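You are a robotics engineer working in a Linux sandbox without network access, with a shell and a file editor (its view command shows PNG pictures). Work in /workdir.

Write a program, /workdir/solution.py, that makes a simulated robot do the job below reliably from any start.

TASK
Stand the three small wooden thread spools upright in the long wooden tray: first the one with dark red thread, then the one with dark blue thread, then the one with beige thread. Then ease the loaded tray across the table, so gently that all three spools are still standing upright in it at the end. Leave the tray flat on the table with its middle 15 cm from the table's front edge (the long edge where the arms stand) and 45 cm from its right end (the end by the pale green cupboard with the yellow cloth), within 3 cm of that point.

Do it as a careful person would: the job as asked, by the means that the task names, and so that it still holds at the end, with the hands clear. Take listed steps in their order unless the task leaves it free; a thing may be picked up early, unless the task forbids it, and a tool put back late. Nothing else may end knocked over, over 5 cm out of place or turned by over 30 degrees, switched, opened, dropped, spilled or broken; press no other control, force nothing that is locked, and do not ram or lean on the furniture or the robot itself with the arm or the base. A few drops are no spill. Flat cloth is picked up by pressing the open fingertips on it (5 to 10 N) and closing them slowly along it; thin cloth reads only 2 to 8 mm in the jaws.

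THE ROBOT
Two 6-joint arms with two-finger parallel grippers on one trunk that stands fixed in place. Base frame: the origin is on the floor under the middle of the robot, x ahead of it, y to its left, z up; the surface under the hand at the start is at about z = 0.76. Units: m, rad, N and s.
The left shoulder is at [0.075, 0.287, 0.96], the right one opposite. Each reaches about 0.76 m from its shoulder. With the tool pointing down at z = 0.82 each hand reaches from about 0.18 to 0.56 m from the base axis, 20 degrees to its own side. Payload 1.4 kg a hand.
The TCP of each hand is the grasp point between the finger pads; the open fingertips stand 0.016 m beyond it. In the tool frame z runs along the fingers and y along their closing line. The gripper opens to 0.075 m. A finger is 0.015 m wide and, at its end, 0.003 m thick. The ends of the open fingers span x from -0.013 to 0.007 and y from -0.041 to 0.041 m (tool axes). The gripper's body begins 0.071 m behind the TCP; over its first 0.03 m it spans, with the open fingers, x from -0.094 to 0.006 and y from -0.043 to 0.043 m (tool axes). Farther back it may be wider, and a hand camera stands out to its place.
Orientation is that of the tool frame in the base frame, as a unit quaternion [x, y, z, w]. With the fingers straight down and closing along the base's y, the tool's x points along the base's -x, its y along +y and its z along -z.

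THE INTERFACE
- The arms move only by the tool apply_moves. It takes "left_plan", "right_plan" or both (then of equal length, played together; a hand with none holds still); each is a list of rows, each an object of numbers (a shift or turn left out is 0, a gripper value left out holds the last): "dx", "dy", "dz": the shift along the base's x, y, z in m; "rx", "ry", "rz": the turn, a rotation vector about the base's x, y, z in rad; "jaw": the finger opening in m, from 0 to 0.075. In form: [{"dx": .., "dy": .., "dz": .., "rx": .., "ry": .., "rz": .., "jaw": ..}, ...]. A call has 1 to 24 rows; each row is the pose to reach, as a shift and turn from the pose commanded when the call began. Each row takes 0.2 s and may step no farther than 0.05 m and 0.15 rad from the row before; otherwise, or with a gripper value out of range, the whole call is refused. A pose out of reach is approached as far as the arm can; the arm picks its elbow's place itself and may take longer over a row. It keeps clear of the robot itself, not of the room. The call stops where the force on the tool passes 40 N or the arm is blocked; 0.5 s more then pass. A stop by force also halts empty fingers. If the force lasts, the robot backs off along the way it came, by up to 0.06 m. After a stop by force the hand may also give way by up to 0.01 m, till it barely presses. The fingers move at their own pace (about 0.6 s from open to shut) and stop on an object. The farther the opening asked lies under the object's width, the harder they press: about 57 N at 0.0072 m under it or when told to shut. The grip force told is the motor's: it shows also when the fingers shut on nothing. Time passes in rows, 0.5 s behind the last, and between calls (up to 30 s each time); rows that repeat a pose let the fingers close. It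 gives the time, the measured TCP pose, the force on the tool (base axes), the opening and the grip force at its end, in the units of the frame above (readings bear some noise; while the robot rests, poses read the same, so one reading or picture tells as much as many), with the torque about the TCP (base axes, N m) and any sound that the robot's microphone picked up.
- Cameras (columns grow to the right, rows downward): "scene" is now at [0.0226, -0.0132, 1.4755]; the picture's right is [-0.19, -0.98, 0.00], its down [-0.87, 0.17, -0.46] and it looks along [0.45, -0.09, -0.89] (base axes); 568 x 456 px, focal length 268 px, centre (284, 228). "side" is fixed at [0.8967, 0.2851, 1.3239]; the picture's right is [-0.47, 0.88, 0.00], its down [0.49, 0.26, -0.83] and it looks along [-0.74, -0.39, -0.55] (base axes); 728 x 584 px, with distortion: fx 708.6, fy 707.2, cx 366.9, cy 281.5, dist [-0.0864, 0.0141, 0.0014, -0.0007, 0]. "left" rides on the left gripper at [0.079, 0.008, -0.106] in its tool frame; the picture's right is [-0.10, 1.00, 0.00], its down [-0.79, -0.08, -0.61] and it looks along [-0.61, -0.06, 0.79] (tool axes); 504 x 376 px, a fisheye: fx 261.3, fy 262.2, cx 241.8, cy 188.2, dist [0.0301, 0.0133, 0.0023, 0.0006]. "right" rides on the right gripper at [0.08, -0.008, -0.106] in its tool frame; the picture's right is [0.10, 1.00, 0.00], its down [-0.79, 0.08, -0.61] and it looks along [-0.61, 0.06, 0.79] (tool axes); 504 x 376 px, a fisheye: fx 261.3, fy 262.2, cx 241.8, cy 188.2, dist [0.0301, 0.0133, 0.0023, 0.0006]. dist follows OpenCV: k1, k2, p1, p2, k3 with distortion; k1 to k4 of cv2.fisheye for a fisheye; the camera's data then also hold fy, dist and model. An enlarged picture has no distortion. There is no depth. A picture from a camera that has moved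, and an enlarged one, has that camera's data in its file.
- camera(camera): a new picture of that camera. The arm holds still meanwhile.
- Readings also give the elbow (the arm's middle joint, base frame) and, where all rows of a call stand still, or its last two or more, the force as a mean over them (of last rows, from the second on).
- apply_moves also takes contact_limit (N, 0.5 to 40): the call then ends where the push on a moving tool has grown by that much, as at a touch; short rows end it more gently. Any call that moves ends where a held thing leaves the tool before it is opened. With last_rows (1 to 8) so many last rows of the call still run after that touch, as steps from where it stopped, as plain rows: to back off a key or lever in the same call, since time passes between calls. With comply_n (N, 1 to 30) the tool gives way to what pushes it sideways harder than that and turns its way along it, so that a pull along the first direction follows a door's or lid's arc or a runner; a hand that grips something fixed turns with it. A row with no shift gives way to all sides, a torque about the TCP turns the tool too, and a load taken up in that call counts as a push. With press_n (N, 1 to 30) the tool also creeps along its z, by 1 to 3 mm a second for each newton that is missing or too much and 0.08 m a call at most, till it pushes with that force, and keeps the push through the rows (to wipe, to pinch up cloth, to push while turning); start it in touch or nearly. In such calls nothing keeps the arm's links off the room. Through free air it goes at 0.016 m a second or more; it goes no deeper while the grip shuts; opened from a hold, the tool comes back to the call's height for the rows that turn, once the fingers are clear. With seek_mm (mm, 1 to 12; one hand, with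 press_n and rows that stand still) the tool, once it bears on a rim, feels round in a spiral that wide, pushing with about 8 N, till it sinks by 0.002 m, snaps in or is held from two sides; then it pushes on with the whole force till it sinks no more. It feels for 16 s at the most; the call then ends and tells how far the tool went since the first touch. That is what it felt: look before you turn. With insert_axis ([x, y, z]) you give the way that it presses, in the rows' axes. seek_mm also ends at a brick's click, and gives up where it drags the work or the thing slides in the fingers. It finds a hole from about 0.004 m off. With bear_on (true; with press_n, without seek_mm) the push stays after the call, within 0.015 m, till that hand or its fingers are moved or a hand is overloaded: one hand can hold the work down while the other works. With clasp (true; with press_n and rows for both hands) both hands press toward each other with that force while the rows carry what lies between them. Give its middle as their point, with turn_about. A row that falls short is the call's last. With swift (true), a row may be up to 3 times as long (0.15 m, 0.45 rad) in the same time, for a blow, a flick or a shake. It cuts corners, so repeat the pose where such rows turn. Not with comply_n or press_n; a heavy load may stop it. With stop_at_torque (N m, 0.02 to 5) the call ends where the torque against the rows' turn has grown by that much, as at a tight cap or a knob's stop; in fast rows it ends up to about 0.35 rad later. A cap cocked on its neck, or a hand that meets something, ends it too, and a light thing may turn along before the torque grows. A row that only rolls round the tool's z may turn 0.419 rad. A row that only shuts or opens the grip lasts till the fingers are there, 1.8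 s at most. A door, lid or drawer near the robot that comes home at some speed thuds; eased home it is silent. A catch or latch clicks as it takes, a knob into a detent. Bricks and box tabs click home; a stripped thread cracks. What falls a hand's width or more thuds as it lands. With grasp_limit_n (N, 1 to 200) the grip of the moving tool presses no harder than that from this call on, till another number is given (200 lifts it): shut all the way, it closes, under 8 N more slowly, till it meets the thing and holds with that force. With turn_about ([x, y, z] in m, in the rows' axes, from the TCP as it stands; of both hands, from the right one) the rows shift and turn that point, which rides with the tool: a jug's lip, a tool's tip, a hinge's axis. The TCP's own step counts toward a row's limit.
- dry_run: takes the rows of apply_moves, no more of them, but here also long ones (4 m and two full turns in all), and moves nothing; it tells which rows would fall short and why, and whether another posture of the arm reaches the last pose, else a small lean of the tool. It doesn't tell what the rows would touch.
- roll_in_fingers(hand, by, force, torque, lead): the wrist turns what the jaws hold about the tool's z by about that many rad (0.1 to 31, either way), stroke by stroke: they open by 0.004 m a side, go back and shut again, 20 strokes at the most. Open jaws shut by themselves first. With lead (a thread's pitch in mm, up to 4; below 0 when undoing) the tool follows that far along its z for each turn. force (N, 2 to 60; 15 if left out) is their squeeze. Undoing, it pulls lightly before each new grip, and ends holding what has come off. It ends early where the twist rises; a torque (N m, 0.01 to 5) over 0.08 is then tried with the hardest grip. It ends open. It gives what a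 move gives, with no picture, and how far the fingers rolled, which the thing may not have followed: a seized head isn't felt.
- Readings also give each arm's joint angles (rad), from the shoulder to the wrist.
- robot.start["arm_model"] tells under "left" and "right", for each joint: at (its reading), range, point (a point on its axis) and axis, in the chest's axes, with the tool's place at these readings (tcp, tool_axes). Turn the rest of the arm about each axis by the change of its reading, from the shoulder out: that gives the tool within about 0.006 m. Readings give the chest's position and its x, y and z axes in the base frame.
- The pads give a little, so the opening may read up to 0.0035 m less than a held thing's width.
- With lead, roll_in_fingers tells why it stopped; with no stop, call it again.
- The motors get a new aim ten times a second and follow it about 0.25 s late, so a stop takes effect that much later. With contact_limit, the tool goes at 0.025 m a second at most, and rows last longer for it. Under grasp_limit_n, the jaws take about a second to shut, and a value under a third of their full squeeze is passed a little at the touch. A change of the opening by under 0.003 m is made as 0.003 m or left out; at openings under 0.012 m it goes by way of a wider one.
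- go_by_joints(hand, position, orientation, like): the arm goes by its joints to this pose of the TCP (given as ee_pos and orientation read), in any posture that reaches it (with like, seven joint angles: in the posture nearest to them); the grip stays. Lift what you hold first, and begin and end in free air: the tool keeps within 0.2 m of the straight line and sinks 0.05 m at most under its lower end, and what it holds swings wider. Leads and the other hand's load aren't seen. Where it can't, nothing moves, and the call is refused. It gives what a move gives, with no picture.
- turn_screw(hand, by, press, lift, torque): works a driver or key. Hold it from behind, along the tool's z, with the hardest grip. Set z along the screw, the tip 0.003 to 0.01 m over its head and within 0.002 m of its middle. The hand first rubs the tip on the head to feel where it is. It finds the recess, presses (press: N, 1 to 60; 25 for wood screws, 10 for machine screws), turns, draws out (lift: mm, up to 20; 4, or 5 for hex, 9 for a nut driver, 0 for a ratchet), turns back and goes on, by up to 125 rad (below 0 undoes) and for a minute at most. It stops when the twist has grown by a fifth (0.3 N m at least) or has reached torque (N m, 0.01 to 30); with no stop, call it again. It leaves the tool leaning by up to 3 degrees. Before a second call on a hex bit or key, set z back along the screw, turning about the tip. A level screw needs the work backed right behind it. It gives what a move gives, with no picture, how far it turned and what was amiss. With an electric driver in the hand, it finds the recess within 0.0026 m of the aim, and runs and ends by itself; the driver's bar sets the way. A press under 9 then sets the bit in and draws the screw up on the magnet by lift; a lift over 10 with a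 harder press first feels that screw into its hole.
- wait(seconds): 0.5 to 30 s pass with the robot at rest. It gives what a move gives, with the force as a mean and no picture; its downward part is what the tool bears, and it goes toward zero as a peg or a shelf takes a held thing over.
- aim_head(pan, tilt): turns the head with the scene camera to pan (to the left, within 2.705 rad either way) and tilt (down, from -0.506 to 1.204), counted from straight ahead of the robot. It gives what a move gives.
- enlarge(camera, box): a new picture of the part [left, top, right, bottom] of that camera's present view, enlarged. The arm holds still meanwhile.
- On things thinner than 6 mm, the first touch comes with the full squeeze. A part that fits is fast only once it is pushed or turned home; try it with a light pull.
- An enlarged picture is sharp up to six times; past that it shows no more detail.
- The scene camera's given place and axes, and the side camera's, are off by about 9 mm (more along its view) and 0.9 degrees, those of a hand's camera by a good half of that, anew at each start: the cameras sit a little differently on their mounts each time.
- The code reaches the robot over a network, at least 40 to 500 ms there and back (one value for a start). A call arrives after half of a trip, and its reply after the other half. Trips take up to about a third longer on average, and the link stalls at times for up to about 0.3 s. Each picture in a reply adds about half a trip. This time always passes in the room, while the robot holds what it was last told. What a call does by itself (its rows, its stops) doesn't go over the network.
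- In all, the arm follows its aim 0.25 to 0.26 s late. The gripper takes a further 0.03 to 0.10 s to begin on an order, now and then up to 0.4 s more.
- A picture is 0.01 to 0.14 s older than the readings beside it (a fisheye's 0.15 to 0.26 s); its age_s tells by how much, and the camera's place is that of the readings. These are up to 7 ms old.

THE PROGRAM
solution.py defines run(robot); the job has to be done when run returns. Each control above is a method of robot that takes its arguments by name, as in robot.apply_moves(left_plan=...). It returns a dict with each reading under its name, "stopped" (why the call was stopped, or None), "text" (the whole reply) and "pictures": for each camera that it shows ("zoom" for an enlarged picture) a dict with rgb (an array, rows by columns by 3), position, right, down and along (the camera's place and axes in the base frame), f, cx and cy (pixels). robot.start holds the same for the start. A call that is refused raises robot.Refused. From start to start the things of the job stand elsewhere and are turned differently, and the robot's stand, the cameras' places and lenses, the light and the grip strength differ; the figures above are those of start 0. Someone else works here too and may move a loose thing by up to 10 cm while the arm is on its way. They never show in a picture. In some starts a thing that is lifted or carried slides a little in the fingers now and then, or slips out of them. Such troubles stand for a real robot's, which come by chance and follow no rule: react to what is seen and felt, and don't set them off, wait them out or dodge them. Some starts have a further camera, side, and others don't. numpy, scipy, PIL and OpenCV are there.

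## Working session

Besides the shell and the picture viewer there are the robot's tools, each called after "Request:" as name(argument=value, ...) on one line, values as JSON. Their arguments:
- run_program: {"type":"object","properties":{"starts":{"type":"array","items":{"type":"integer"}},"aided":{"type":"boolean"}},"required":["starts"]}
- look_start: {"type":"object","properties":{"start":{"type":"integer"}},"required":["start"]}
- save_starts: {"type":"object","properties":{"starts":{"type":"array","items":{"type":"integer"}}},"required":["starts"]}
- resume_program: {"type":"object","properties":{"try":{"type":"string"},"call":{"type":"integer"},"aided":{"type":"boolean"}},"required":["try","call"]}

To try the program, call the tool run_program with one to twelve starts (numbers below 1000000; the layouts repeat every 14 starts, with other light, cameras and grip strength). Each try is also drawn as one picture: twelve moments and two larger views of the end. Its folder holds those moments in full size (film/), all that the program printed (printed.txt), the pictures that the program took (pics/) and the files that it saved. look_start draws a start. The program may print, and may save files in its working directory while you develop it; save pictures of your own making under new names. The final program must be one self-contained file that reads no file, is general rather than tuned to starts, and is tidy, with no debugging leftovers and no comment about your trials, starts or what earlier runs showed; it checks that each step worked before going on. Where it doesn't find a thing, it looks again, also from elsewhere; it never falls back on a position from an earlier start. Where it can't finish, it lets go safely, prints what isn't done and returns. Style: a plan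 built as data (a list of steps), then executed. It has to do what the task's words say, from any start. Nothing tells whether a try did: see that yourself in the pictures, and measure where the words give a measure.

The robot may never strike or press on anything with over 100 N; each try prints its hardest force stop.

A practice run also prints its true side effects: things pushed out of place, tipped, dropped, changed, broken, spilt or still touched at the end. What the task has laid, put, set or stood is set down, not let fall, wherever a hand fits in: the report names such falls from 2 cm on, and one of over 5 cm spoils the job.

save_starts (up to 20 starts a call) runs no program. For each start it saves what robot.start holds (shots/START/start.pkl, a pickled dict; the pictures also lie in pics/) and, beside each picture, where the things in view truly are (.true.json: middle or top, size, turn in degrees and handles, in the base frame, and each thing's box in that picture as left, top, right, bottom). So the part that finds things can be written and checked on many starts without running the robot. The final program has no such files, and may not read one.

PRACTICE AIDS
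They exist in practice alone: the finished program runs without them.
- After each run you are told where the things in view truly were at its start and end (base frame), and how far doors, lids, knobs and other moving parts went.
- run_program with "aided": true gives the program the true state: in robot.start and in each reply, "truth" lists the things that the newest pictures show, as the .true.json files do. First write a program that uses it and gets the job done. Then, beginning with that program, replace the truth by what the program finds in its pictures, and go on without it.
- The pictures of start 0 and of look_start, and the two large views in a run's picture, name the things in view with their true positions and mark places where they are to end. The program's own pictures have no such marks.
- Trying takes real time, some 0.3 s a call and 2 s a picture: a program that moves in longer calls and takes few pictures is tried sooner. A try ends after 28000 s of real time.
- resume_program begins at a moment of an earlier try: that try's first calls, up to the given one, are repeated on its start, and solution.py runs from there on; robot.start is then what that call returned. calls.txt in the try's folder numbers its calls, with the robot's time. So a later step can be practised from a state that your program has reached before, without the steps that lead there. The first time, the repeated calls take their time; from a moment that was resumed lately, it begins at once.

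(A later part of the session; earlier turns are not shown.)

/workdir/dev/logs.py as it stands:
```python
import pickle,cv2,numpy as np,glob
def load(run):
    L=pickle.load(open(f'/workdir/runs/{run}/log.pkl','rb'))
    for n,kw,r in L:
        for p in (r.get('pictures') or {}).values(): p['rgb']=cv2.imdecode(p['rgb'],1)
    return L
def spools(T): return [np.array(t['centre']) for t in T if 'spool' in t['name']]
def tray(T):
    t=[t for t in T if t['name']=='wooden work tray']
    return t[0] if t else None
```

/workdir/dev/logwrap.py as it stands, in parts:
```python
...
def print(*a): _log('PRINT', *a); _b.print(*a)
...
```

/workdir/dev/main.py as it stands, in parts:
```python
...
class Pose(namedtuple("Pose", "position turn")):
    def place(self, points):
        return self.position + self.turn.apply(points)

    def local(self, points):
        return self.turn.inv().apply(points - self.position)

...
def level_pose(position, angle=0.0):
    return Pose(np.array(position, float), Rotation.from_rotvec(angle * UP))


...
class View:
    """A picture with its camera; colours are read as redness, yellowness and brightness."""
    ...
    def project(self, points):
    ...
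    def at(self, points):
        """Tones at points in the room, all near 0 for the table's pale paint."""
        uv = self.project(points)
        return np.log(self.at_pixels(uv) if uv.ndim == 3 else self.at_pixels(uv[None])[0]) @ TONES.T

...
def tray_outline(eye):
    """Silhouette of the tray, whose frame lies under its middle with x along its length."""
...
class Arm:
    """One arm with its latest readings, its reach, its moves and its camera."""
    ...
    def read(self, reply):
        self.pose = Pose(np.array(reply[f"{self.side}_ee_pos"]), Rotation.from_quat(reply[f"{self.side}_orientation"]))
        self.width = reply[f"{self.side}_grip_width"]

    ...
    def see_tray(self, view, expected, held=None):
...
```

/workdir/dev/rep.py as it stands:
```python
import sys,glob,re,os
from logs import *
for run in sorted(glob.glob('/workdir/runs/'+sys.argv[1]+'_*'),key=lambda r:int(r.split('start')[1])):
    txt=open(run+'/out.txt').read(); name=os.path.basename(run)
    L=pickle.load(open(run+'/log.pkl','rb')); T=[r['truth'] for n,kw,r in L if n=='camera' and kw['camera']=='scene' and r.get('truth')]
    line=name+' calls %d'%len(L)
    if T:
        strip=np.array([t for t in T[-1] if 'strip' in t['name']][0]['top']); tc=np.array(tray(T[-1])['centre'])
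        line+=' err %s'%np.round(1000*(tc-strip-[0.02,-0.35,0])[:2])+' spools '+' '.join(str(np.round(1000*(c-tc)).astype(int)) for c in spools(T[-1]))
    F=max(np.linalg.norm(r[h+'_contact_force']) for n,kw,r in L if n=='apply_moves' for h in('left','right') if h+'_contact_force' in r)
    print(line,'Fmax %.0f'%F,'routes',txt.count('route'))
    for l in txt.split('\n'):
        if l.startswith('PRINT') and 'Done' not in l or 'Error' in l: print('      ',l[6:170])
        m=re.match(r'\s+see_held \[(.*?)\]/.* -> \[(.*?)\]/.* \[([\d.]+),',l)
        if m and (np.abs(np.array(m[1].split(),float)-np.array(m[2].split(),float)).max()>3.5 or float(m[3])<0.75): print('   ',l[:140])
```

Request:
run_program(starts=[29,30,31,32,33,34,35,36,37,38,39,40], aided=true)

```text
start 29: the program ran to its end; ended at 206 s after 160 calls; force stops 0; side effects: none; picture: runs/012_start29/film.png
truly, at the start (base frame, m): wooden thread spool middle [0.409, 0.246, 0.78], turned 172.0 degrees; work tray top [0.547, 0.036, 0.764], turned -90.0 degrees; wooden thread spool middle [0.415, 0.131, 0.78], turned 51.0 degrees; wooden thread spool middle [0.388, -0.044, 0.78], turned 125.0 degrees; wooden work tray middle [0.547, 0.036, 0.767], turned -90.0 degrees; craft table front strip top [0.45, 0.25, 0.76], turned -90.0 degrees; ochre-inked charm middle [0.661, 0.247, 0.764], turned -52.0 degrees; navy backing disc middle [0.662, 0.109, 0.761], turned -90.0 degrees; flat glue brush middle [0.658, -0.085, 0.764], turned 73.0 degrees; ink-stained scrap paper middle [0.703, 0.165, 0.76], its own corners [[0.63, 0.248, 0.76], [0.629, 0.082, 0.763], [0.775, 0.082, 0.76], [0.776, 0.247, 0.763]], 100% lying open; finished flower charm middle [0.743, 0.321, 0.764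], turned -62.0 degrees; felt-faced presser middle [0.73, -0.135, 0.792], turned -90.0 degrees
truly, at the end (base frame, m): wooden thread spool middle [0.481, -0.037, 0.784], turned 157.0 degrees; work tray top [0.475, -0.103, 0.764], turned -90.0 degrees; wooden thread spool middle [0.479, -0.098, 0.784], turned 36.0 degrees; wooden thread spool middle [0.478, -0.172, 0.784], turned 114.0 degrees; wooden work tray middle [0.475, -0.103, 0.767], turned -90.0 degrees; craft table front strip top [0.45, 0.25, 0.76], turned -90.0 degrees
truly, parts that move: punch drawer slides from 0 (shut) to 135 (open) mm: 0 at the start, 0 to 0 on the way, 0 at the end; heat tool switch slides from 0 (shut) to 10 (open) mm: 0 at the start, 0 to 0 on the way, 0 at the end
Done: the spools stand in the tray, and the tray is in its place.

start 30: the program ran to its end; ended at 216 s after 153 calls; force stops 0; side effects: none; picture: runs/012_start30/film.png
truly, at the start (base frame, m): wooden thread spool middle [0.323, 0.188, 0.78], turned 76.0 degrees; work tray top [0.436, 0.096, 0.764], turned -90.0 degrees; wooden thread spool middle [0.319, 0.072, 0.78], turned -39.0 degrees; wooden thread spool middle [0.401, -0.132, 0.78], turned -91.0 degrees; wooden work tray middle [0.436, 0.096, 0.767], turned -90.0 degrees; craft table front strip top [0.4, 0.3, 0.76], turned -90.0 degrees; navy backing disc middle [0.612, 0.159, 0.761], turned -90.0 degrees; ochre-inked charm middle [0.611, 0.297, 0.764], turned -52.0 degrees; flat glue brush middle [0.608, -0.035, 0.764], turned 73.0 degrees; ink-stained scrap paper middle [0.653, 0.215, 0.76], its own corners [[0.58, 0.298, 0.76], [0.58, 0.132, 0.763], [0.725, 0.132, 0.76], [0.726, 0.298, 0.763]], 100% lying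 open; felt-faced presser middle [0.68, -0.085, 0.792], turned -90.0 degrees; heat tool switch middle [0.63, -0.305, 0.814], slid to 0.0 (shut 0.0, open 0.01); craft heat tool middle [0.63, -0.281, 0.786], turned -90.0 degrees; lid middle [0.725, -0.005, 0.83], turned -90.0 degrees; finished flower charm middle [0.693, 0.371, 0.764], turned -62.0 degrees; decoupage glue jar middle [0.725, -0.005, 0.796], turned -90.0 degrees
truly, at the end (base frame, m): wooden thread spool middle [0.423, 0.012, 0.784], turned 84.0 degrees; work tray top [0.423, -0.058, 0.764], turned -90.0 degrees; wooden thread spool middle [0.424, -0.074, 0.784], turned -49.0 degrees; wooden thread spool middle [0.422, -0.139, 0.784], turned -68.0 degrees; wooden work tray middle [0.423, -0.058, 0.767], turned -90.0 degrees; craft table front strip top [0.4, 0.3, 0.76], turned -90.0 degrees
truly, parts that move: heat tool switch slides from 0 (shut) to 10 (open) mm: 0 at the start, 0 to 0 on the way, 0 at the end
Stand(thread='beige', slot=-0.068): the spool is not where it was; looking again
Done: the spools stand in the tray, and the tray is in its place.

start 31: the program ran to its end; ended at 209 s after 152 calls; force stops 0; side effects: none; picture: runs/012_start31/film.png
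truly, at the start (base frame, m): wooden thread spool middle [0.387, 0.186, 0.78], turned -170.0 degrees; work tray top [0.549, 0.027, 0.764], turned -90.0 degrees; wooden thread spool middle [0.395, 0.071, 0.78], turned -143.0 degrees; wooden thread spool middle [0.336, -0.149, 0.78], turned 81.0 degrees; wooden work tray middle [0.549, 0.027, 0.767], turned -90.0 degrees; craft table front strip top [0.45, 0.25, 0.76], turned -90.0 degrees; navy backing disc middle [0.662, 0.109, 0.761], turned -90.0 degrees; ochre-inked charm middle [0.661, 0.247, 0.764], turned -52.0 degrees; flat glue brush middle [0.658, -0.085, 0.764], turned 73.0 degrees
truly, at the end (base frame, m): wooden thread spool middle [0.474, -0.025, 0.784], turned -175.0 degrees; work tray top [0.471, -0.089, 0.764], turned -90.0 degrees; wooden thread spool middle [0.479, -0.101, 0.784], turned -160.0 degrees; wooden thread spool middle [0.473, -0.157, 0.784], turned 98.0 degrees; wooden work tray middle [0.471, -0.089, 0.767], turned -90.0 degrees; craft table front strip top [0.45, 0.25, 0.76], turned -90.0 degrees
truly, parts that move: heat tool switch slides from 0 (shut) to 10 (open) mm: 0 at the start, 0 to 0 on the way, 0 at the end
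Done: the spools stand in the tray, and the tray is in its place.

start 32: the program ran to its end; ended at 193 s after 142 calls; force stops 0; side effects: none; picture: runs/012_start32/film.png
truly, at the start (base frame, m): wooden thread spool middle [0.401, 0.203, 0.78], turned 73.0 degrees; work tray top [0.528, 0.058, 0.764], turned -90.0 degrees; wooden thread spool middle [0.419, 0.087, 0.78], turned -61.0 degrees; wooden thread spool middle [0.374, -0.055, 0.78], turned 33.0 degrees; wooden work tray middle [0.528, 0.058, 0.767], turned -90.0 degrees; craft table front strip top [0.45, 0.3, 0.76], turned -90.0 degrees; navy backing disc middle [0.662, 0.16, 0.761], turned -90.0 degrees; ochre-inked charm middle [0.661, 0.297, 0.764], turned -52.0 degrees; flat glue brush middle [0.658, -0.035, 0.764], turned 73.0 degrees; ink-stained scrap paper middle [0.703, 0.215, 0.76], its own corners [[0.63, 0.298, 0.76], [0.629, 0.132, 0.763], [0.775, 0.132, 0.76], [0.776, 0.298, 0.763]], 100% lying open; felt-faced presser middle [0.73, -0.085, 0.792], turned -90.0 degrees; heat tool switch middle [0.68, -0.305, 0.814], slid to 0.0 (shut 0.0, open 0.01); craft heat tool middle [0.68, -0.28, 0.786], turned -90.0 degrees
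truly, at the end (base frame, m): wooden thread spool middle [0.479, 0.014, 0.784], turned 69.0 degrees; work tray top [0.474, -0.051, 0.764], turned -90.0 degrees; wooden thread spool middle [0.477, -0.068, 0.784], turned -59.0 degrees; wooden thread spool middle [0.478, -0.134, 0.784], turned 26.0 degrees; wooden work tray middle [0.474, -0.051, 0.767], turned -90.0 degrees; craft table front strip top [0.45, 0.3, 0.76], turned -90.0 degrees
truly, parts that move: heat tool switch slides from 0 (shut) to 10 (open) mm: 0 at the start, 0 to 0 on the way, 0 at the end
Done: the spools stand in the tray, and the tray is in its place.

start 33: the program ran to its end; ended at 201 s after 153 calls; force stops 0; side effects: none; picture: runs/012_start33/film.png
truly, at the start (base frame, m): wooden thread spool middle [0.302, 0.109, 0.78], turned 1.0 degrees; work tray top [0.483, 0.059, 0.764], turned -90.0 degrees; wooden thread spool middle [0.352, -0.021, 0.78], turned 16.0 degrees; wooden thread spool middle [0.381, -0.152, 0.78], turned 156.0 degrees; wooden work tray middle [0.483, 0.059, 0.767], turned -90.0 degrees; craft table front strip top [0.4, 0.25, 0.76], turned -90.0 degrees; ochre-inked charm middle [0.611, 0.247, 0.764], turned -52.0 degrees; navy backing disc middle [0.612, 0.109, 0.761], turned -90.0 degrees; flat glue brush middle [0.608, -0.085, 0.764], turned 73.0 degrees; ink-stained scrap paper middle [0.653, 0.165, 0.76], its own corners [[0.58, 0.248, 0.76], [0.579, 0.082, 0.763], [0.725, 0.082, 0.76], [0.726, 0.248, 0.763]], 100% lying open; heat tool switch middle [0.63, -0.355, 0.814], slid to 0.0 (shut 0.0, open 0.01); felt-faced presser middle [0.68, -0.135, 0.792], turned -90.0 degrees; craft heat tool middle [0.63, -0.331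, 0.786], turned -90.0 degrees; lid middle [0.725, -0.055, 0.83], turned -90.0 degrees; finished flower charm middle [0.693, 0.321, 0.764], turned -62.0 degrees; rose pendant middle [0.719, -0.22, 0.761], turned -82.0 degrees
truly, at the end (base frame, m): wooden thread spool middle [0.422, -0.03, 0.784], turned 20.0 degrees; work tray top [0.418, -0.099, 0.764], turned -89.0 degrees; wooden thread spool middle [0.419, -0.114, 0.784], turned 13.0 degrees; wooden thread spool middle [0.419, -0.18, 0.784], turned 171.0 degrees; wooden work tray middle [0.418, -0.099, 0.767], turned -89.0 degrees; craft table front strip top [0.4, 0.25, 0.76], turned -90.0 degrees
truly, parts that move: heat tool switch slides from 0 (shut) to 10 (open) mm: 0 at the start, 0 to 0 on the way, 0 at the end
Done: the spools stand in the tray, and the tray is in its place.

start 34: the program ran to its end; ended at 188 s after 134 calls; force stops 0; side effects: none; picture: runs/012_start34/film.png
truly, at the start (base frame, m): wooden thread spool middle [0.318, 0.084, 0.78], turned -112.0 degrees; work tray top [0.426, -0.013, 0.764], turned -90.0 degrees; wooden thread spool middle [0.332, -0.023, 0.78], turned -31.0 degrees; wooden thread spool middle [0.309, -0.151, 0.78], turned 34.0 degrees; wooden work tray middle [0.426, -0.013, 0.767], turned -90.0 degrees; craft table front strip top [0.4, 0.25, 0.76], turned -90.0 degrees; navy backing disc middle [0.612, 0.109, 0.761], turned -90.0 degrees; ochre-inked charm middle [0.611, 0.247, 0.764], turned -52.0 degrees; flat glue brush middle [0.608, -0.085, 0.764], turned 73.0 degrees; ink-stained scrap paper middle [0.653, 0.165, 0.76], its own corners [[0.58, 0.248, 0.76], [0.579, 0.082, 0.763], [0.725, 0.082, 0.76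], [0.726, 0.248, 0.763]], 100% lying open; heat tool switch middle [0.63, -0.355, 0.814], slid to 0.0 (shut 0.0, open 0.01); felt-faced presser middle [0.68, -0.135, 0.792], turned -90.0 degrees; craft heat tool middle [0.63, -0.331, 0.786], turned -90.0 degrees
truly, at the end (base frame, m): wooden thread spool middle [0.424, -0.032, 0.784], turned -107.0 degrees; work tray top [0.422, -0.1, 0.764], turned -90.0 degrees; wooden thread spool middle [0.427, -0.097, 0.784], turned 4.0 degrees; wooden thread spool middle [0.426, -0.169, 0.784], turned 52.0 degrees; wooden work tray middle [0.422, -0.1, 0.767], turned -90.0 degrees; craft table front strip top [0.4, 0.25, 0.76], turned -90.0 degrees
truly, parts that move: heat tool switch slides from 0 (shut) to 10 (open) mm: 0 at the start, 0 to 0 on the way, 0 at the end
Done: the spools stand in the tray, and the tray is in its place.

start 35: the program ran to its end; ended at 443 s after 347 calls; force stops 0; side effects: none; picture: runs/012_start35/film.png
truly, at the start (base frame, m): wooden thread spool middle [0.317, 0.289, 0.78], turned 35.0 degrees; work tray top [0.495, 0.135, 0.764], turned -90.0 degrees; wooden thread spool middle [0.328, 0.16, 0.78], turned 24.0 degrees; wooden thread spool middle [0.299, 0.016, 0.78], turned 128.0 degrees; wooden work tray middle [0.495, 0.135, 0.767], turned -90.0 degrees; craft table front strip top [0.4, 0.3, 0.76], turned -90.0 degrees; ochre-inked charm middle [0.611, 0.297, 0.764], turned -52.0 degrees; navy backing disc middle [0.612, 0.159, 0.761], turned -90.0 degrees; flat glue brush middle [0.608, -0.035, 0.764], turned 73.0 degrees; ink-stained scrap paper middle [0.653, 0.215, 0.76], its own corners [[0.58, 0.298, 0.76], [0.58, 0.132, 0.763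], [0.725, 0.132, 0.76], [0.726, 0.298, 0.763]], 100% lying open
truly, at the end (base frame, m): wooden thread spool middle [0.497, 0.202, 0.784], turned 24.0 degrees; work tray top [0.495, 0.135, 0.764], turned -90.0 degrees; wooden thread spool middle [0.498, 0.119, 0.784], turned 27.0 degrees; wooden thread spool middle [0.297, 0.016, 0.78], turned 115.0 degrees; wooden work tray middle [0.495, 0.135, 0.767], turned -90.0 degrees; craft table front strip top [0.4, 0.3, 0.76], turned -90.0 degrees
truly, parts that move: heat tool switch slides from 0 (shut) to 10 (open) mm: 0 at the start, 0 to 0 on the way, 0 at the end
Stand(thread='beige', slot=-0.068): the tray is not where it was; looking again
Stand(thread='beige', slot=-0.068): the tray is not where it was; looking again
Stand(thread='beige', slot=-0.068): the tray is not where it was; looking again
Stand(thread='beige', slot=-0.068): the tray is not where it was; looking again
Stand(thread='beige', slot=-0.068): the tray is not where it was; looking again
Stand(thread='beige', slot=-0.068): the tray is not where it was; looking again
Not done: [Stand(thread='beige', slot=-0.068), Slide(from_front=0.15, from_right=0.45)]

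start 36: the program ran to its end; ended at 217 s after 145 calls; force stops 0; side effects: none; picture: runs/012_start36/film.png
truly, at the start (base frame, m): wooden thread spool middle [0.297, 0.216, 0.78], turned -106.0 degrees; work tray top [0.474, 0.08, 0.764], turned -90.0 degrees; wooden thread spool middle [0.372, 0.107, 0.78], turned 70.0 degrees; wooden thread spool middle [0.337, 0.044, 0.78], turned -137.0 degrees; wooden work tray middle [0.474, 0.08, 0.767], turned -90.0 degrees; craft table front strip top [0.4, 0.25, 0.76], turned -90.0 degrees; ochre-inked charm middle [0.611, 0.247, 0.764], turned -52.0 degrees; flat glue brush middle [0.608, -0.085, 0.764], turned 73.0 degrees; navy backing disc middle [0.612, 0.11, 0.761], turned -90.0 degrees; ink-stained scrap paper middle [0.653, 0.165, 0.76], its own corners [[0.58, 0.248, 0.76], [0.579, 0.082, 0.763], [0.725, 0.082, 0.76], [0.726, 0.248, 0.763]], 100% lying open; finished flower charm middle [0.693, 0.321, 0.764], turned -62.0 degrees; felt-faced presser middle [0.68, -0.135, 0.792], turned -90.0 degrees
truly, at the end (base frame, m): wooden thread spool middle [0.43, -0.029, 0.784], turned -89.0 degrees; work tray top [0.427, -0.098, 0.764], turned -91.0 degrees; wooden thread spool middle [0.429, -0.095, 0.784], turned 80.0 degrees; wooden thread spool middle [0.43, -0.165, 0.784], turned -150.0 degrees; wooden work tray middle [0.427, -0.098, 0.767], turned -91.0 degrees; craft table front strip top [0.4, 0.25, 0.76], turned -90.0 degrees
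truly, parts that move: heat tool switch slides from 0 (shut) to 10 (open) mm: 0 at the start, 0 to 0 on the way, 0 at the end
Done: the spools stand in the tray, and the tray is in its place.

start 37: the program ran to its end; ended at 188 s after 146 calls; force stops 0; side effects: none; picture: runs/012_start37/film.png
truly, at the start (base frame, m): wooden thread spool middle [0.322, 0.127, 0.78], turned 20.0 degrees; work tray top [0.508, -0.05, 0.764], turned -90.0 degrees; wooden thread spool middle [0.34, 0.002, 0.78], turned 10.0 degrees; wooden thread spool middle [0.312, -0.182, 0.78], turned 158.0 degrees; wooden work tray middle [0.508, -0.05, 0.767], turned -90.0 degrees; craft table front strip top [0.4, 0.2, 0.76], turned -90.0 degrees; flat glue brush middle [0.608, -0.135, 0.764], turned 73.0 degrees; felt-faced presser middle [0.68, -0.185, 0.792], turned -90.0 degrees; heat tool switch middle [0.63, -0.405, 0.814], slid to 0.0 (shut 0.0, open 0.01); lid middle [0.725, -0.105, 0.83], turned -90.0 degrees; craft heat tool middle [0.63, -0.381, 0.786], turned -90.0 degrees; navy backing disc middle [0.612, 0.059, 0.761], turned -90.0 degrees; decoupage glue jar middle [0.725, -0.105, 0.796], turned -90.0 degrees; rose pendant middle [0.719, -0.27, 0.761], turned -82.0 degrees; punch lever middle [0.673, 0.535, 0.87], turned to -18.0 degrees (shut -18.0, open 8.0); punch drawer middle [0.632, 0.535, 0.77], slid to 0.0 (shut 0.0, open 0.135)
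truly, at the end (base frame, m): wooden thread spool middle [0.428, -0.076, 0.784], turned 14.0 degrees; work tray top [0.42, -0.146, 0.764], turned -91.0 degrees; wooden thread spool middle [0.421, -0.146, 0.784], turned 7.0 degrees; wooden thread spool middle [0.42, -0.214, 0.784], turned 156.0 degrees; wooden work tray middle [0.42, -0.146, 0.767], turned -91.0 degrees; craft table front strip top [0.4, 0.2, 0.76], turned -90.0 degrees
truly, parts that move: heat tool switch slides from 0 (shut) to 10 (open) mm: 0 at the start, 0 to 0 on the way, 0 at the end; punch lever turns from -18 (shut) to 8 (open) degrees: -18 at the start, -18 to -18 on the way, -18 at the end; punch drawer slides from 0 (shut) to 135 (open) mm: 0 at the start, 0 to 0 on the way, 0 at the end
Done: the spools stand in the tray, and the tray is in its place.

start 38: the program ran to its end; ended at 181 s after 121 calls; force stops 0; side effects: none; picture: runs/012_start38/film.png
truly, at the start (base frame, m): wooden thread spool middle [0.448, 0.196, 0.78], turned 69.0 degrees; work tray top [0.579, 0.106, 0.764], turned -90.0 degrees; wooden thread spool middle [0.475, 0.085, 0.78], turned -156.0 degrees; wooden thread spool middle [0.415, -0.116, 0.78], turned 94.0 degrees; wooden work tray middle [0.579, 0.106, 0.767], turned -90.0 degrees; craft table front strip top [0.5, 0.3, 0.76], turned -90.0 degrees; flat glue brush middle [0.708, -0.035, 0.764], turned 73.0 degrees
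truly, at the end (base frame, m): wooden thread spool middle [0.582, 0.174, 0.784], turned 60.0 degrees; work tray top [0.579, 0.106, 0.764], turned -90.0 degrees; wooden thread spool middle [0.584, 0.089, 0.784], turned -150.0 degrees; wooden thread spool middle [0.415, -0.116, 0.78], turned 94.0 degrees; wooden work tray middle [0.579, 0.106, 0.767], turned -90.0 degrees; craft table front strip top [0.5, 0.3, 0.76], turned -90.0 degrees
truly, parts that move: punch drawer slides from 0 (shut) to 135 (open) mm: 0 at the start, 0 to 0 on the way, 0 at the end; heat tool switch slides from 0 (shut) to 10 (open) mm: 0 at the start, 0 to 0 on the way, 0 at the end
Stand(thread='dark red', slot=0.068): the spool is not where it was; looking again
Stand(thread='beige', slot=-0.068): the spool is not where it was; looking again
Stand(thread='beige', slot=-0.068): the spool is not where it was; looking again
Stand(thread='beige', slot=-0.068): the spool is not where it was; looking again
Stand(thread='beige', slot=-0.068): the spool is not where it was; looking again
Stand(thread='beige', slot=-0.068): the spool is not where it was; looking again
Stand(thread='beige', slot=-0.068): the spool is not where it was; looking again
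Not done: [Stand(thread='beige', slot=-0.068), Slide(from_front=0.15, from_right=0.45)]

start 39: the program ran to its end; ended at 232 s after 148 calls; force stops 0; side effects: none; picture: runs/012_start39/film.png
truly, at the start (base frame, m): wooden thread spool middle [0.443, 0.229, 0.78], turned -118.0 degrees; work tray top [0.542, 0.081, 0.764], turned -90.0 degrees; wooden thread spool middle [0.401, 0.038, 0.78], turned 106.0 degrees; wooden thread spool middle [0.384, -0.032, 0.78], turned -95.0 degrees; wooden work tray middle [0.542, 0.081, 0.767], turned -90.0 degrees; craft table front strip top [0.5, 0.25, 0.76], turned -90.0 degrees
truly, at the end (base frame, m): wooden thread spool middle [0.522, -0.039, 0.784], turned -124.0 degrees; work tray top [0.52, -0.106, 0.764], turned -90.0 degrees; wooden thread spool middle [0.523, -0.12, 0.784], turned 153.0 degrees; wooden thread spool middle [0.521, -0.17, 0.784], turned -78.0 degrees; wooden work tray middle [0.52, -0.106, 0.767], turned -90.0 degrees; craft table front strip top [0.5, 0.25, 0.76], turned -90.0 degrees
truly, parts that move: heat tool switch slides from 0 (shut) to 10 (open) mm: 0 at the start, 0 to 0 on the way, 0 at the end
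Done: the spools stand in the tray, and the tray is in its place.

start 40: the program ran to its end; ended at 206 s after 152 calls; force stops 0; side effects: none; picture: runs/012_start40/film.png
truly, at the start (base frame, m): wooden thread spool middle [0.326, 0.16, 0.78], turned -157.0 degrees; work tray top [0.504, 0.062, 0.764], turned -90.0 degrees; wooden thread spool middle [0.362, -0.028, 0.78], turned 89.0 degrees; wooden thread spool middle [0.404, -0.156, 0.78], turned 62.0 degrees; wooden work tray middle [0.504, 0.062, 0.767], turned -90.0 degrees; craft table front strip top [0.4, 0.25, 0.76], turned -90.0 degrees; navy backing disc middle [0.612, 0.109, 0.761], turned -90.0 degrees; flat glue brush middle [0.608, -0.085, 0.764], turned 73.0 degrees; ochre-inked charm middle [0.611, 0.247, 0.764], turned -52.0 degrees; ink-stained scrap paper middle [0.653, 0.165, 0.76], its own corners [[0.58, 0.248, 0.76], [0.579, 0.082, 0.763], [0.725, 0.082, 0.76], [0.726, 0.248, 0.763]], 100% lying open; felt-faced presser middle [0.68, -0.135, 0.792], turned -90.0 degrees; heat tool switch middle [0.63, -0.355, 0.814], slid to 0.0 (shut 0.0, open 0.01); craft heat tool middle [0.63, -0.331, 0.786], turned -90.0 degrees; lid middle [0.725, -0.055, 0.83], turned -90.0 degrees
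truly, at the end (base frame, m): wooden thread spool middle [0.427, -0.024, 0.784], turned -155.0 degrees; work tray top [0.421, -0.09, 0.764], turned -90.0 degrees; wooden thread spool middle [0.426, -0.087, 0.784], turned 85.0 degrees; wooden thread spool middle [0.425, -0.154, 0.784], turned 98.0 degrees; wooden work tray middle [0.421, -0.09, 0.767], turned -90.0 degrees; craft table front strip top [0.4, 0.25, 0.76], turned -90.0 degrees
truly, parts that move: heat tool switch slides from 0 (shut) to 10 (open) mm: 0 at the start, 0 to 0 on the way, 0 at the end
Done: the spools stand in the tray, and the tray is in its place.
```

```bash
cd /workdir/dev; python3 rep.py 012 | cut -c1-150 | uniq; cd ../runs; grep -n "find_tray None" 012_start35/out.txt | head; n=$(grep -n "find_tray None" 012_start35/out.txt | head -1 | cut -d: -f1); sed -n "$((n-14)),$((n+1))p" 012_start35/out.txt | cut -c1-190; echo; n=$(grep -n "PRINT Stand(thread='beige'" 012_start38/out.txt | head -1 | cut -d: -f1); sed -n "$((n-14)),$((n+1))p" 012_start38/out.txt | cut -c1-190
```

```text
012_start29 calls 161 err [ 5. -3.] spools [ 6 66 17] [ 4  5 17] [  3 -69  17] Fmax 14 routes 0
012_start30 calls 154 err [ 3. -8.] spools [ 0 70 17] [  1 -16  17] [ -1 -81  17] Fmax 12 routes 0
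       Stand(thread='beige', slot=-0.068): the spool is not where it was; looking again
012_start31 calls 153 err [ 1. 11.] spools [ 3 64 17] [  8 -12  17] [  2 -68  17] Fmax 15 routes 0
012_start32 calls 143 err [ 4. -1.] spools [ 5 65 17] [  3 -17  17] [  4 -83  17] Fmax 16 routes 0
012_start33 calls 154 err [-2.  1.] spools [ 4 69 17] [  1 -15  17] [  1 -81  17] Fmax 13 routes 0
012_start34 calls 135 err [2. 0.] spools [ 2 68 17] [ 5  3 17] [  4 -69  17] Fmax 12 routes 0
012_start35 calls 348 err [ 75. 185.] spools [ 2 67 17] [  3 -16  17] [-198 -119   13] Fmax 11 routes 0
       Stand(thread='beige', slot=-0.068): the tray is not where it was; looking again
        see_held [ -6   0 -14]/[ -69 -147   12] -> [ -5   0 -10]/[ -68 -147   12] [0.96, 0.94]
       Stand(thread='beige', slot=-0.068): the tray is not where it was; looking again
       Not done: [Stand(thread='beige', slot=-0.068), Slide(from_front=0.15, from_right=0.45)]
012_start36 calls 146 err [7. 2.] spools [ 3 69 17] [ 2  3 17] [  3 -67  17] Fmax 13 routes 0
012_start37 calls 147 err [-0.  4.] spools [ 8 70 17] [ 1  0 17] [  0 -68  17] Fmax 14 routes 0
012_start38 calls 122 err [ 59. 156.] spools [ 3 68 17] [  5 -17  17] [-164 -222   13] Fmax 13 routes 0
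       Stand(thread='dark red', slot=0.068): the spool is not where it was; looking again
       Stand(thread='beige', slot=-0.068): the spool is not where it was; looking again
       Not done: [Stand(thread='beige', slot=-0.068), Slide(from_front=0.15, from_right=0.45)]
012_start39 calls 149 err [ 0. -6.] spools [ 2 67 17] [  3 -14  17] [  1 -64  17] Fmax 11 routes 0
012_start40 calls 153 err [ 1. 10.] spools [ 6 66 17] [ 5  3 17] [  4 -64  17] Fmax 17 routes 0
140:    find_tray None [0.52, 0.5]
201:    find_tray None [0.47, 0.45]
262:    find_tray None [0.48, 0.46]
324:    find_tray None [0.5, 0.48]
384:    find_tray None [0.49, 0.45]
446:    find_tray None [0.49, 0.48]
90 120.5 l d[ 0.   0.  10.3] at[291.7  12.7 790.1] err[-2.8  3.7 -6.9] F[ 2.1 -2.  -3.2] w30.1 
91 121.7 l d[ 2.8 -3.7 17.3] at[295.1   8.2 805.7] err[ 0.6 -0.8 -1.7] F[-0.1 -0.1 -3.2] w30.1 
92 122.9 l d[-0.6  0.8 12. ] at[295.1   7.7 820.5] err[ 0.6 -1.3  2.8] F[ 2.3 -2.1 -1. ] w30.1 
93 left truth [497 202 784] [498 119 784] [299  15 813] [495 135 767]
    see_held [ -6   0 -16]/[ -66 -145   13] -> [ -5   0 -16]/[ -66 -145   13] [0.99, 0.94]
94 124.4 l d[33.1  8.  -1.1] at[327.5  14.1 824.7] err[-0.7 -1.6  5.3] F[-3.6  4.  -0.2] w30.1 
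95 125.6 l d[33.7  9.7 -6.3] at[362.2  23.9 819. ] err[1.  0.1 0.6] F[-5.1  3.1  0.5] w30.1 
96 126.8 l d[32.1  7.9 -1.7] at[394.4  31.5 818. ] err[ 0.1 -0.3  0.7] F[-5.   1.8 -0.5] w30.1 
97 128.0 l d[32.9  8.4 -1.8] at[426.1  39.7 815.8] err[-1.2 -0.2 -0.4] F[-6.5  3.3  0.3] w30.1 
98 129.2 l d[34.3  8.2 -0.7] at[461.4  47.3 816.2] err[ 1.  -0.6  1.1] F[-6.8  2.6 -0.7] w30.1 
99 130.4 l d[32.1  8.6 -2.1] at[493.   55.9 814.3] err[-0.5 -0.   0.2] F[-8.6  3.8  0.8] w30.1 
100 left truth [497 202 784] [498 119 784] [494  59 809] [495 135 767]
    see_held [ -5   0 -16]/[ -66 -145   13] -> [ -5   0 -16]/[ -66 -145   13] [0.97, 0.97]
    find_spools {'dark blue': '[496 116 807]/[ 0 -1  0]'} [0.97, 0.95, 0.76, 0.66, 0.66]
    find_tray None [0.52, 0.5]
101 132.3 l d[-33.1  -7.8   0.6] at[460.9  50.8 807.6] err[ 1.   2.7 -7.3] F[ 8.  -3.8 -1.1] w30.1 

85 107.6 l d[ 1.2 -1.3 20.2] at[580.8  88.3 815.4] err[-1.2  0.4 -3.9] F[-2.2  1.5 -2.5] w55.7 
86 108.8 l d[ 1.2 -0.4 14.6] at[582.5  88.2 830.9] err[0.5 0.3 0.9] F[ 0.  -0.5 -2.5] w55.7 
87 110.0 l d[ 0.   0.  69.1] at[584.7  87.4 901.2] err[ 2.2 -0.8  1.2] F[-9.2  2.9 -4.2] w55.7 
88 115.1 l d[-414.7  432.6   78.8] at[172.1 521.2 989.8] err[2.1 1.2 9.8] F[3.2 3.  2. ] w55.7 
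89 116.1 l d[0 0 0] at[172.  521.  989.7] err[-0.1 -0.2 -0.1] F[3.2 2.1 1.7] w74.9 
90 scene truth [582 174 784] [584  89 784] [ 415 -116  780] [579 106 767]
91 enlarge {'camera': 'scene', 'box': [154, 168, 386, 286]}
    find_tray [582  97 771]/[ 0  0 90] [0.99, 0.99]
    find_table [ 373 -508  760]/[0 0 0]
    find_spools {'dark blue': '[591  80 800]/[0 0 0]', 'dark red': '[589 166 800]/[0 0 0]', 'beige': '[ 415 -123  800]/[0 0 0]'} [0.99, 0.99, 0.92, 0.88, 0.88]
92 122.3 r d[244.1 398.3 -94.8] at[ 415.7 -122.1  888.1] err[0.3 1.3 1.9] F[-1.7 -1.5  1.9] w74.9 
93 right truth [582 174 784] [584  89 784] [ 415 -116  780] [579 106 767]
    calibrate [0.93] 0.98 [-2.2  3.7  4.4]
    find_spools {} [0.97, 0.96, 0.85, 0.38, 0.35]
PRINT Stand(thread='beige', slot=-0.068): the spool is not where it was; looking again
94 127.0 r d[-245.7 -397.9   91.9] at[ 167.2 -519.4  973.8] err[-2.8  0.6 -6.2] F[ 0.   0.9 -2.4] w74.9 
```

```bash
cd /workdir/dev; cat > t20.py <<'EOF'
import sys; sys.path.insert(0,'.')
from logs import *
from main import *
from PIL import Image
a=load('012_start35')[100][2]['pictures']['left']['rgb']; b=load('012_start38')[93][2]['pictures']['right']['rgb']
im=np.hstack([a,b]); Image.fromarray(cv2.resize(im,None,fx=1.5,fy=1.5,interpolation=cv2.INTER_CUBIC)).save('/tmp/a.png')
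EOF
python3 t20.py
```

```text
(no output)
```

View /tmp/a.png

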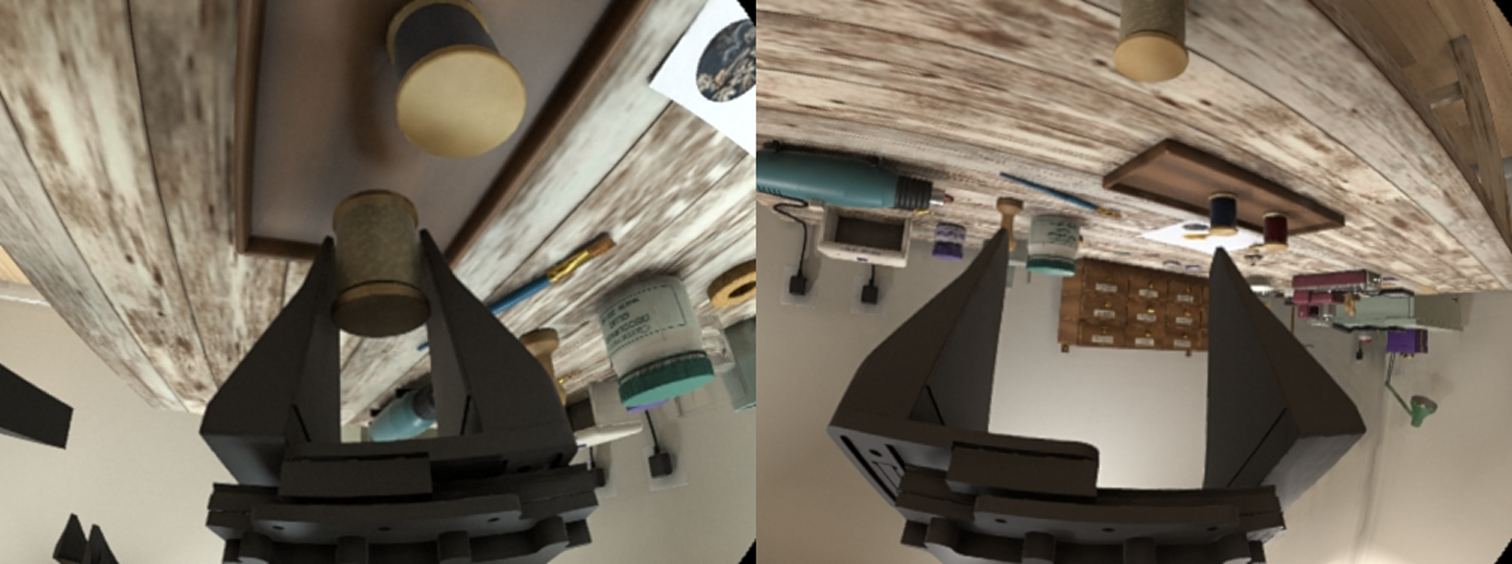

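```bash
cd /workdir/dev; cat > t21.py <<'EOF'
import sys; sys.path.insert(0,'.')
from logs import *
import main
from main import *
from PIL import Image
L=load('012_start35'); r=L[100][2]
class R: start=L[0][2]
arm=Arm(R,'left'); arm.read(L[99][2])
v=View(r['pictures']['left'],arm.pose.turn.apply(arm.mount_shift))
exp=level_pose([0.495,0.135,0.76],np.pi/2)
res=[]
f=main.fit_outline
def g(*a,**k):
    x=f(*a,**k); res.append(x); return x
main.fit_outline=g
held=Pose(np.array([-0.005,0,-0.016]),arm.pose.turn.inv())
arm.see_tray(v,exp,held)
for s,p in res: print(round(s,2),np.round(p.position*1000),np.degrees(p.turn.as_rotvec()).round())
s,p=max(res,key=first)
im=cv2.resize(r['pictures']['left']['rgb'],None,fx=2,fy=2)
pts=p.place(tray_outline(p.local(v.origin))[0]); uv=v.project(pts)
ok=np.isfinite(v.at(pts)[:,0]); print(ok.sum(),len(ok))
for (x,y),o in zip(uv,ok): cv2.circle(im,(int(2*x),int(2*y)),2,(0,255,0) if o else (255,0,0),-1)
Image.fromarray(im).save('/tmp/a.png')
EOF
python3 t21.py
```

```text
0.46 [494. 139. 766.] [-0. -0. 91.]
0.47 [494. 140. 766.] [-1. -0. 91.]
0.49 [498.  17. 765.] [ 0. -1. 92.]
0.32 [501.  19. 759.] [ 0.  0. 90.]
0.34 [497.  31. 766.] [ 3. -2. 91.]
0.32 [497.  32. 765.] [ 3. -3. 90.]
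0.48 [498. -16. 761.] [ 2. -2. 91.]
0.32 [501. -18. 757.] [ 1. -0. 89.]
0.41 [498.  -1. 766.] [ 0. -0. 92.]
0.39 [499.  -1. 768.] [-1.  1. 92.]
0.54 [497.  48. 765.] [ 1. -1. 92.]
0.29 [502.  49. 759.] [-0.  0. 90.]
0.35 [496.  60. 767.] [ 4. -4. 90.]
0.33 [496.  60. 767.] [ 4. -3. 90.]
47 120
```

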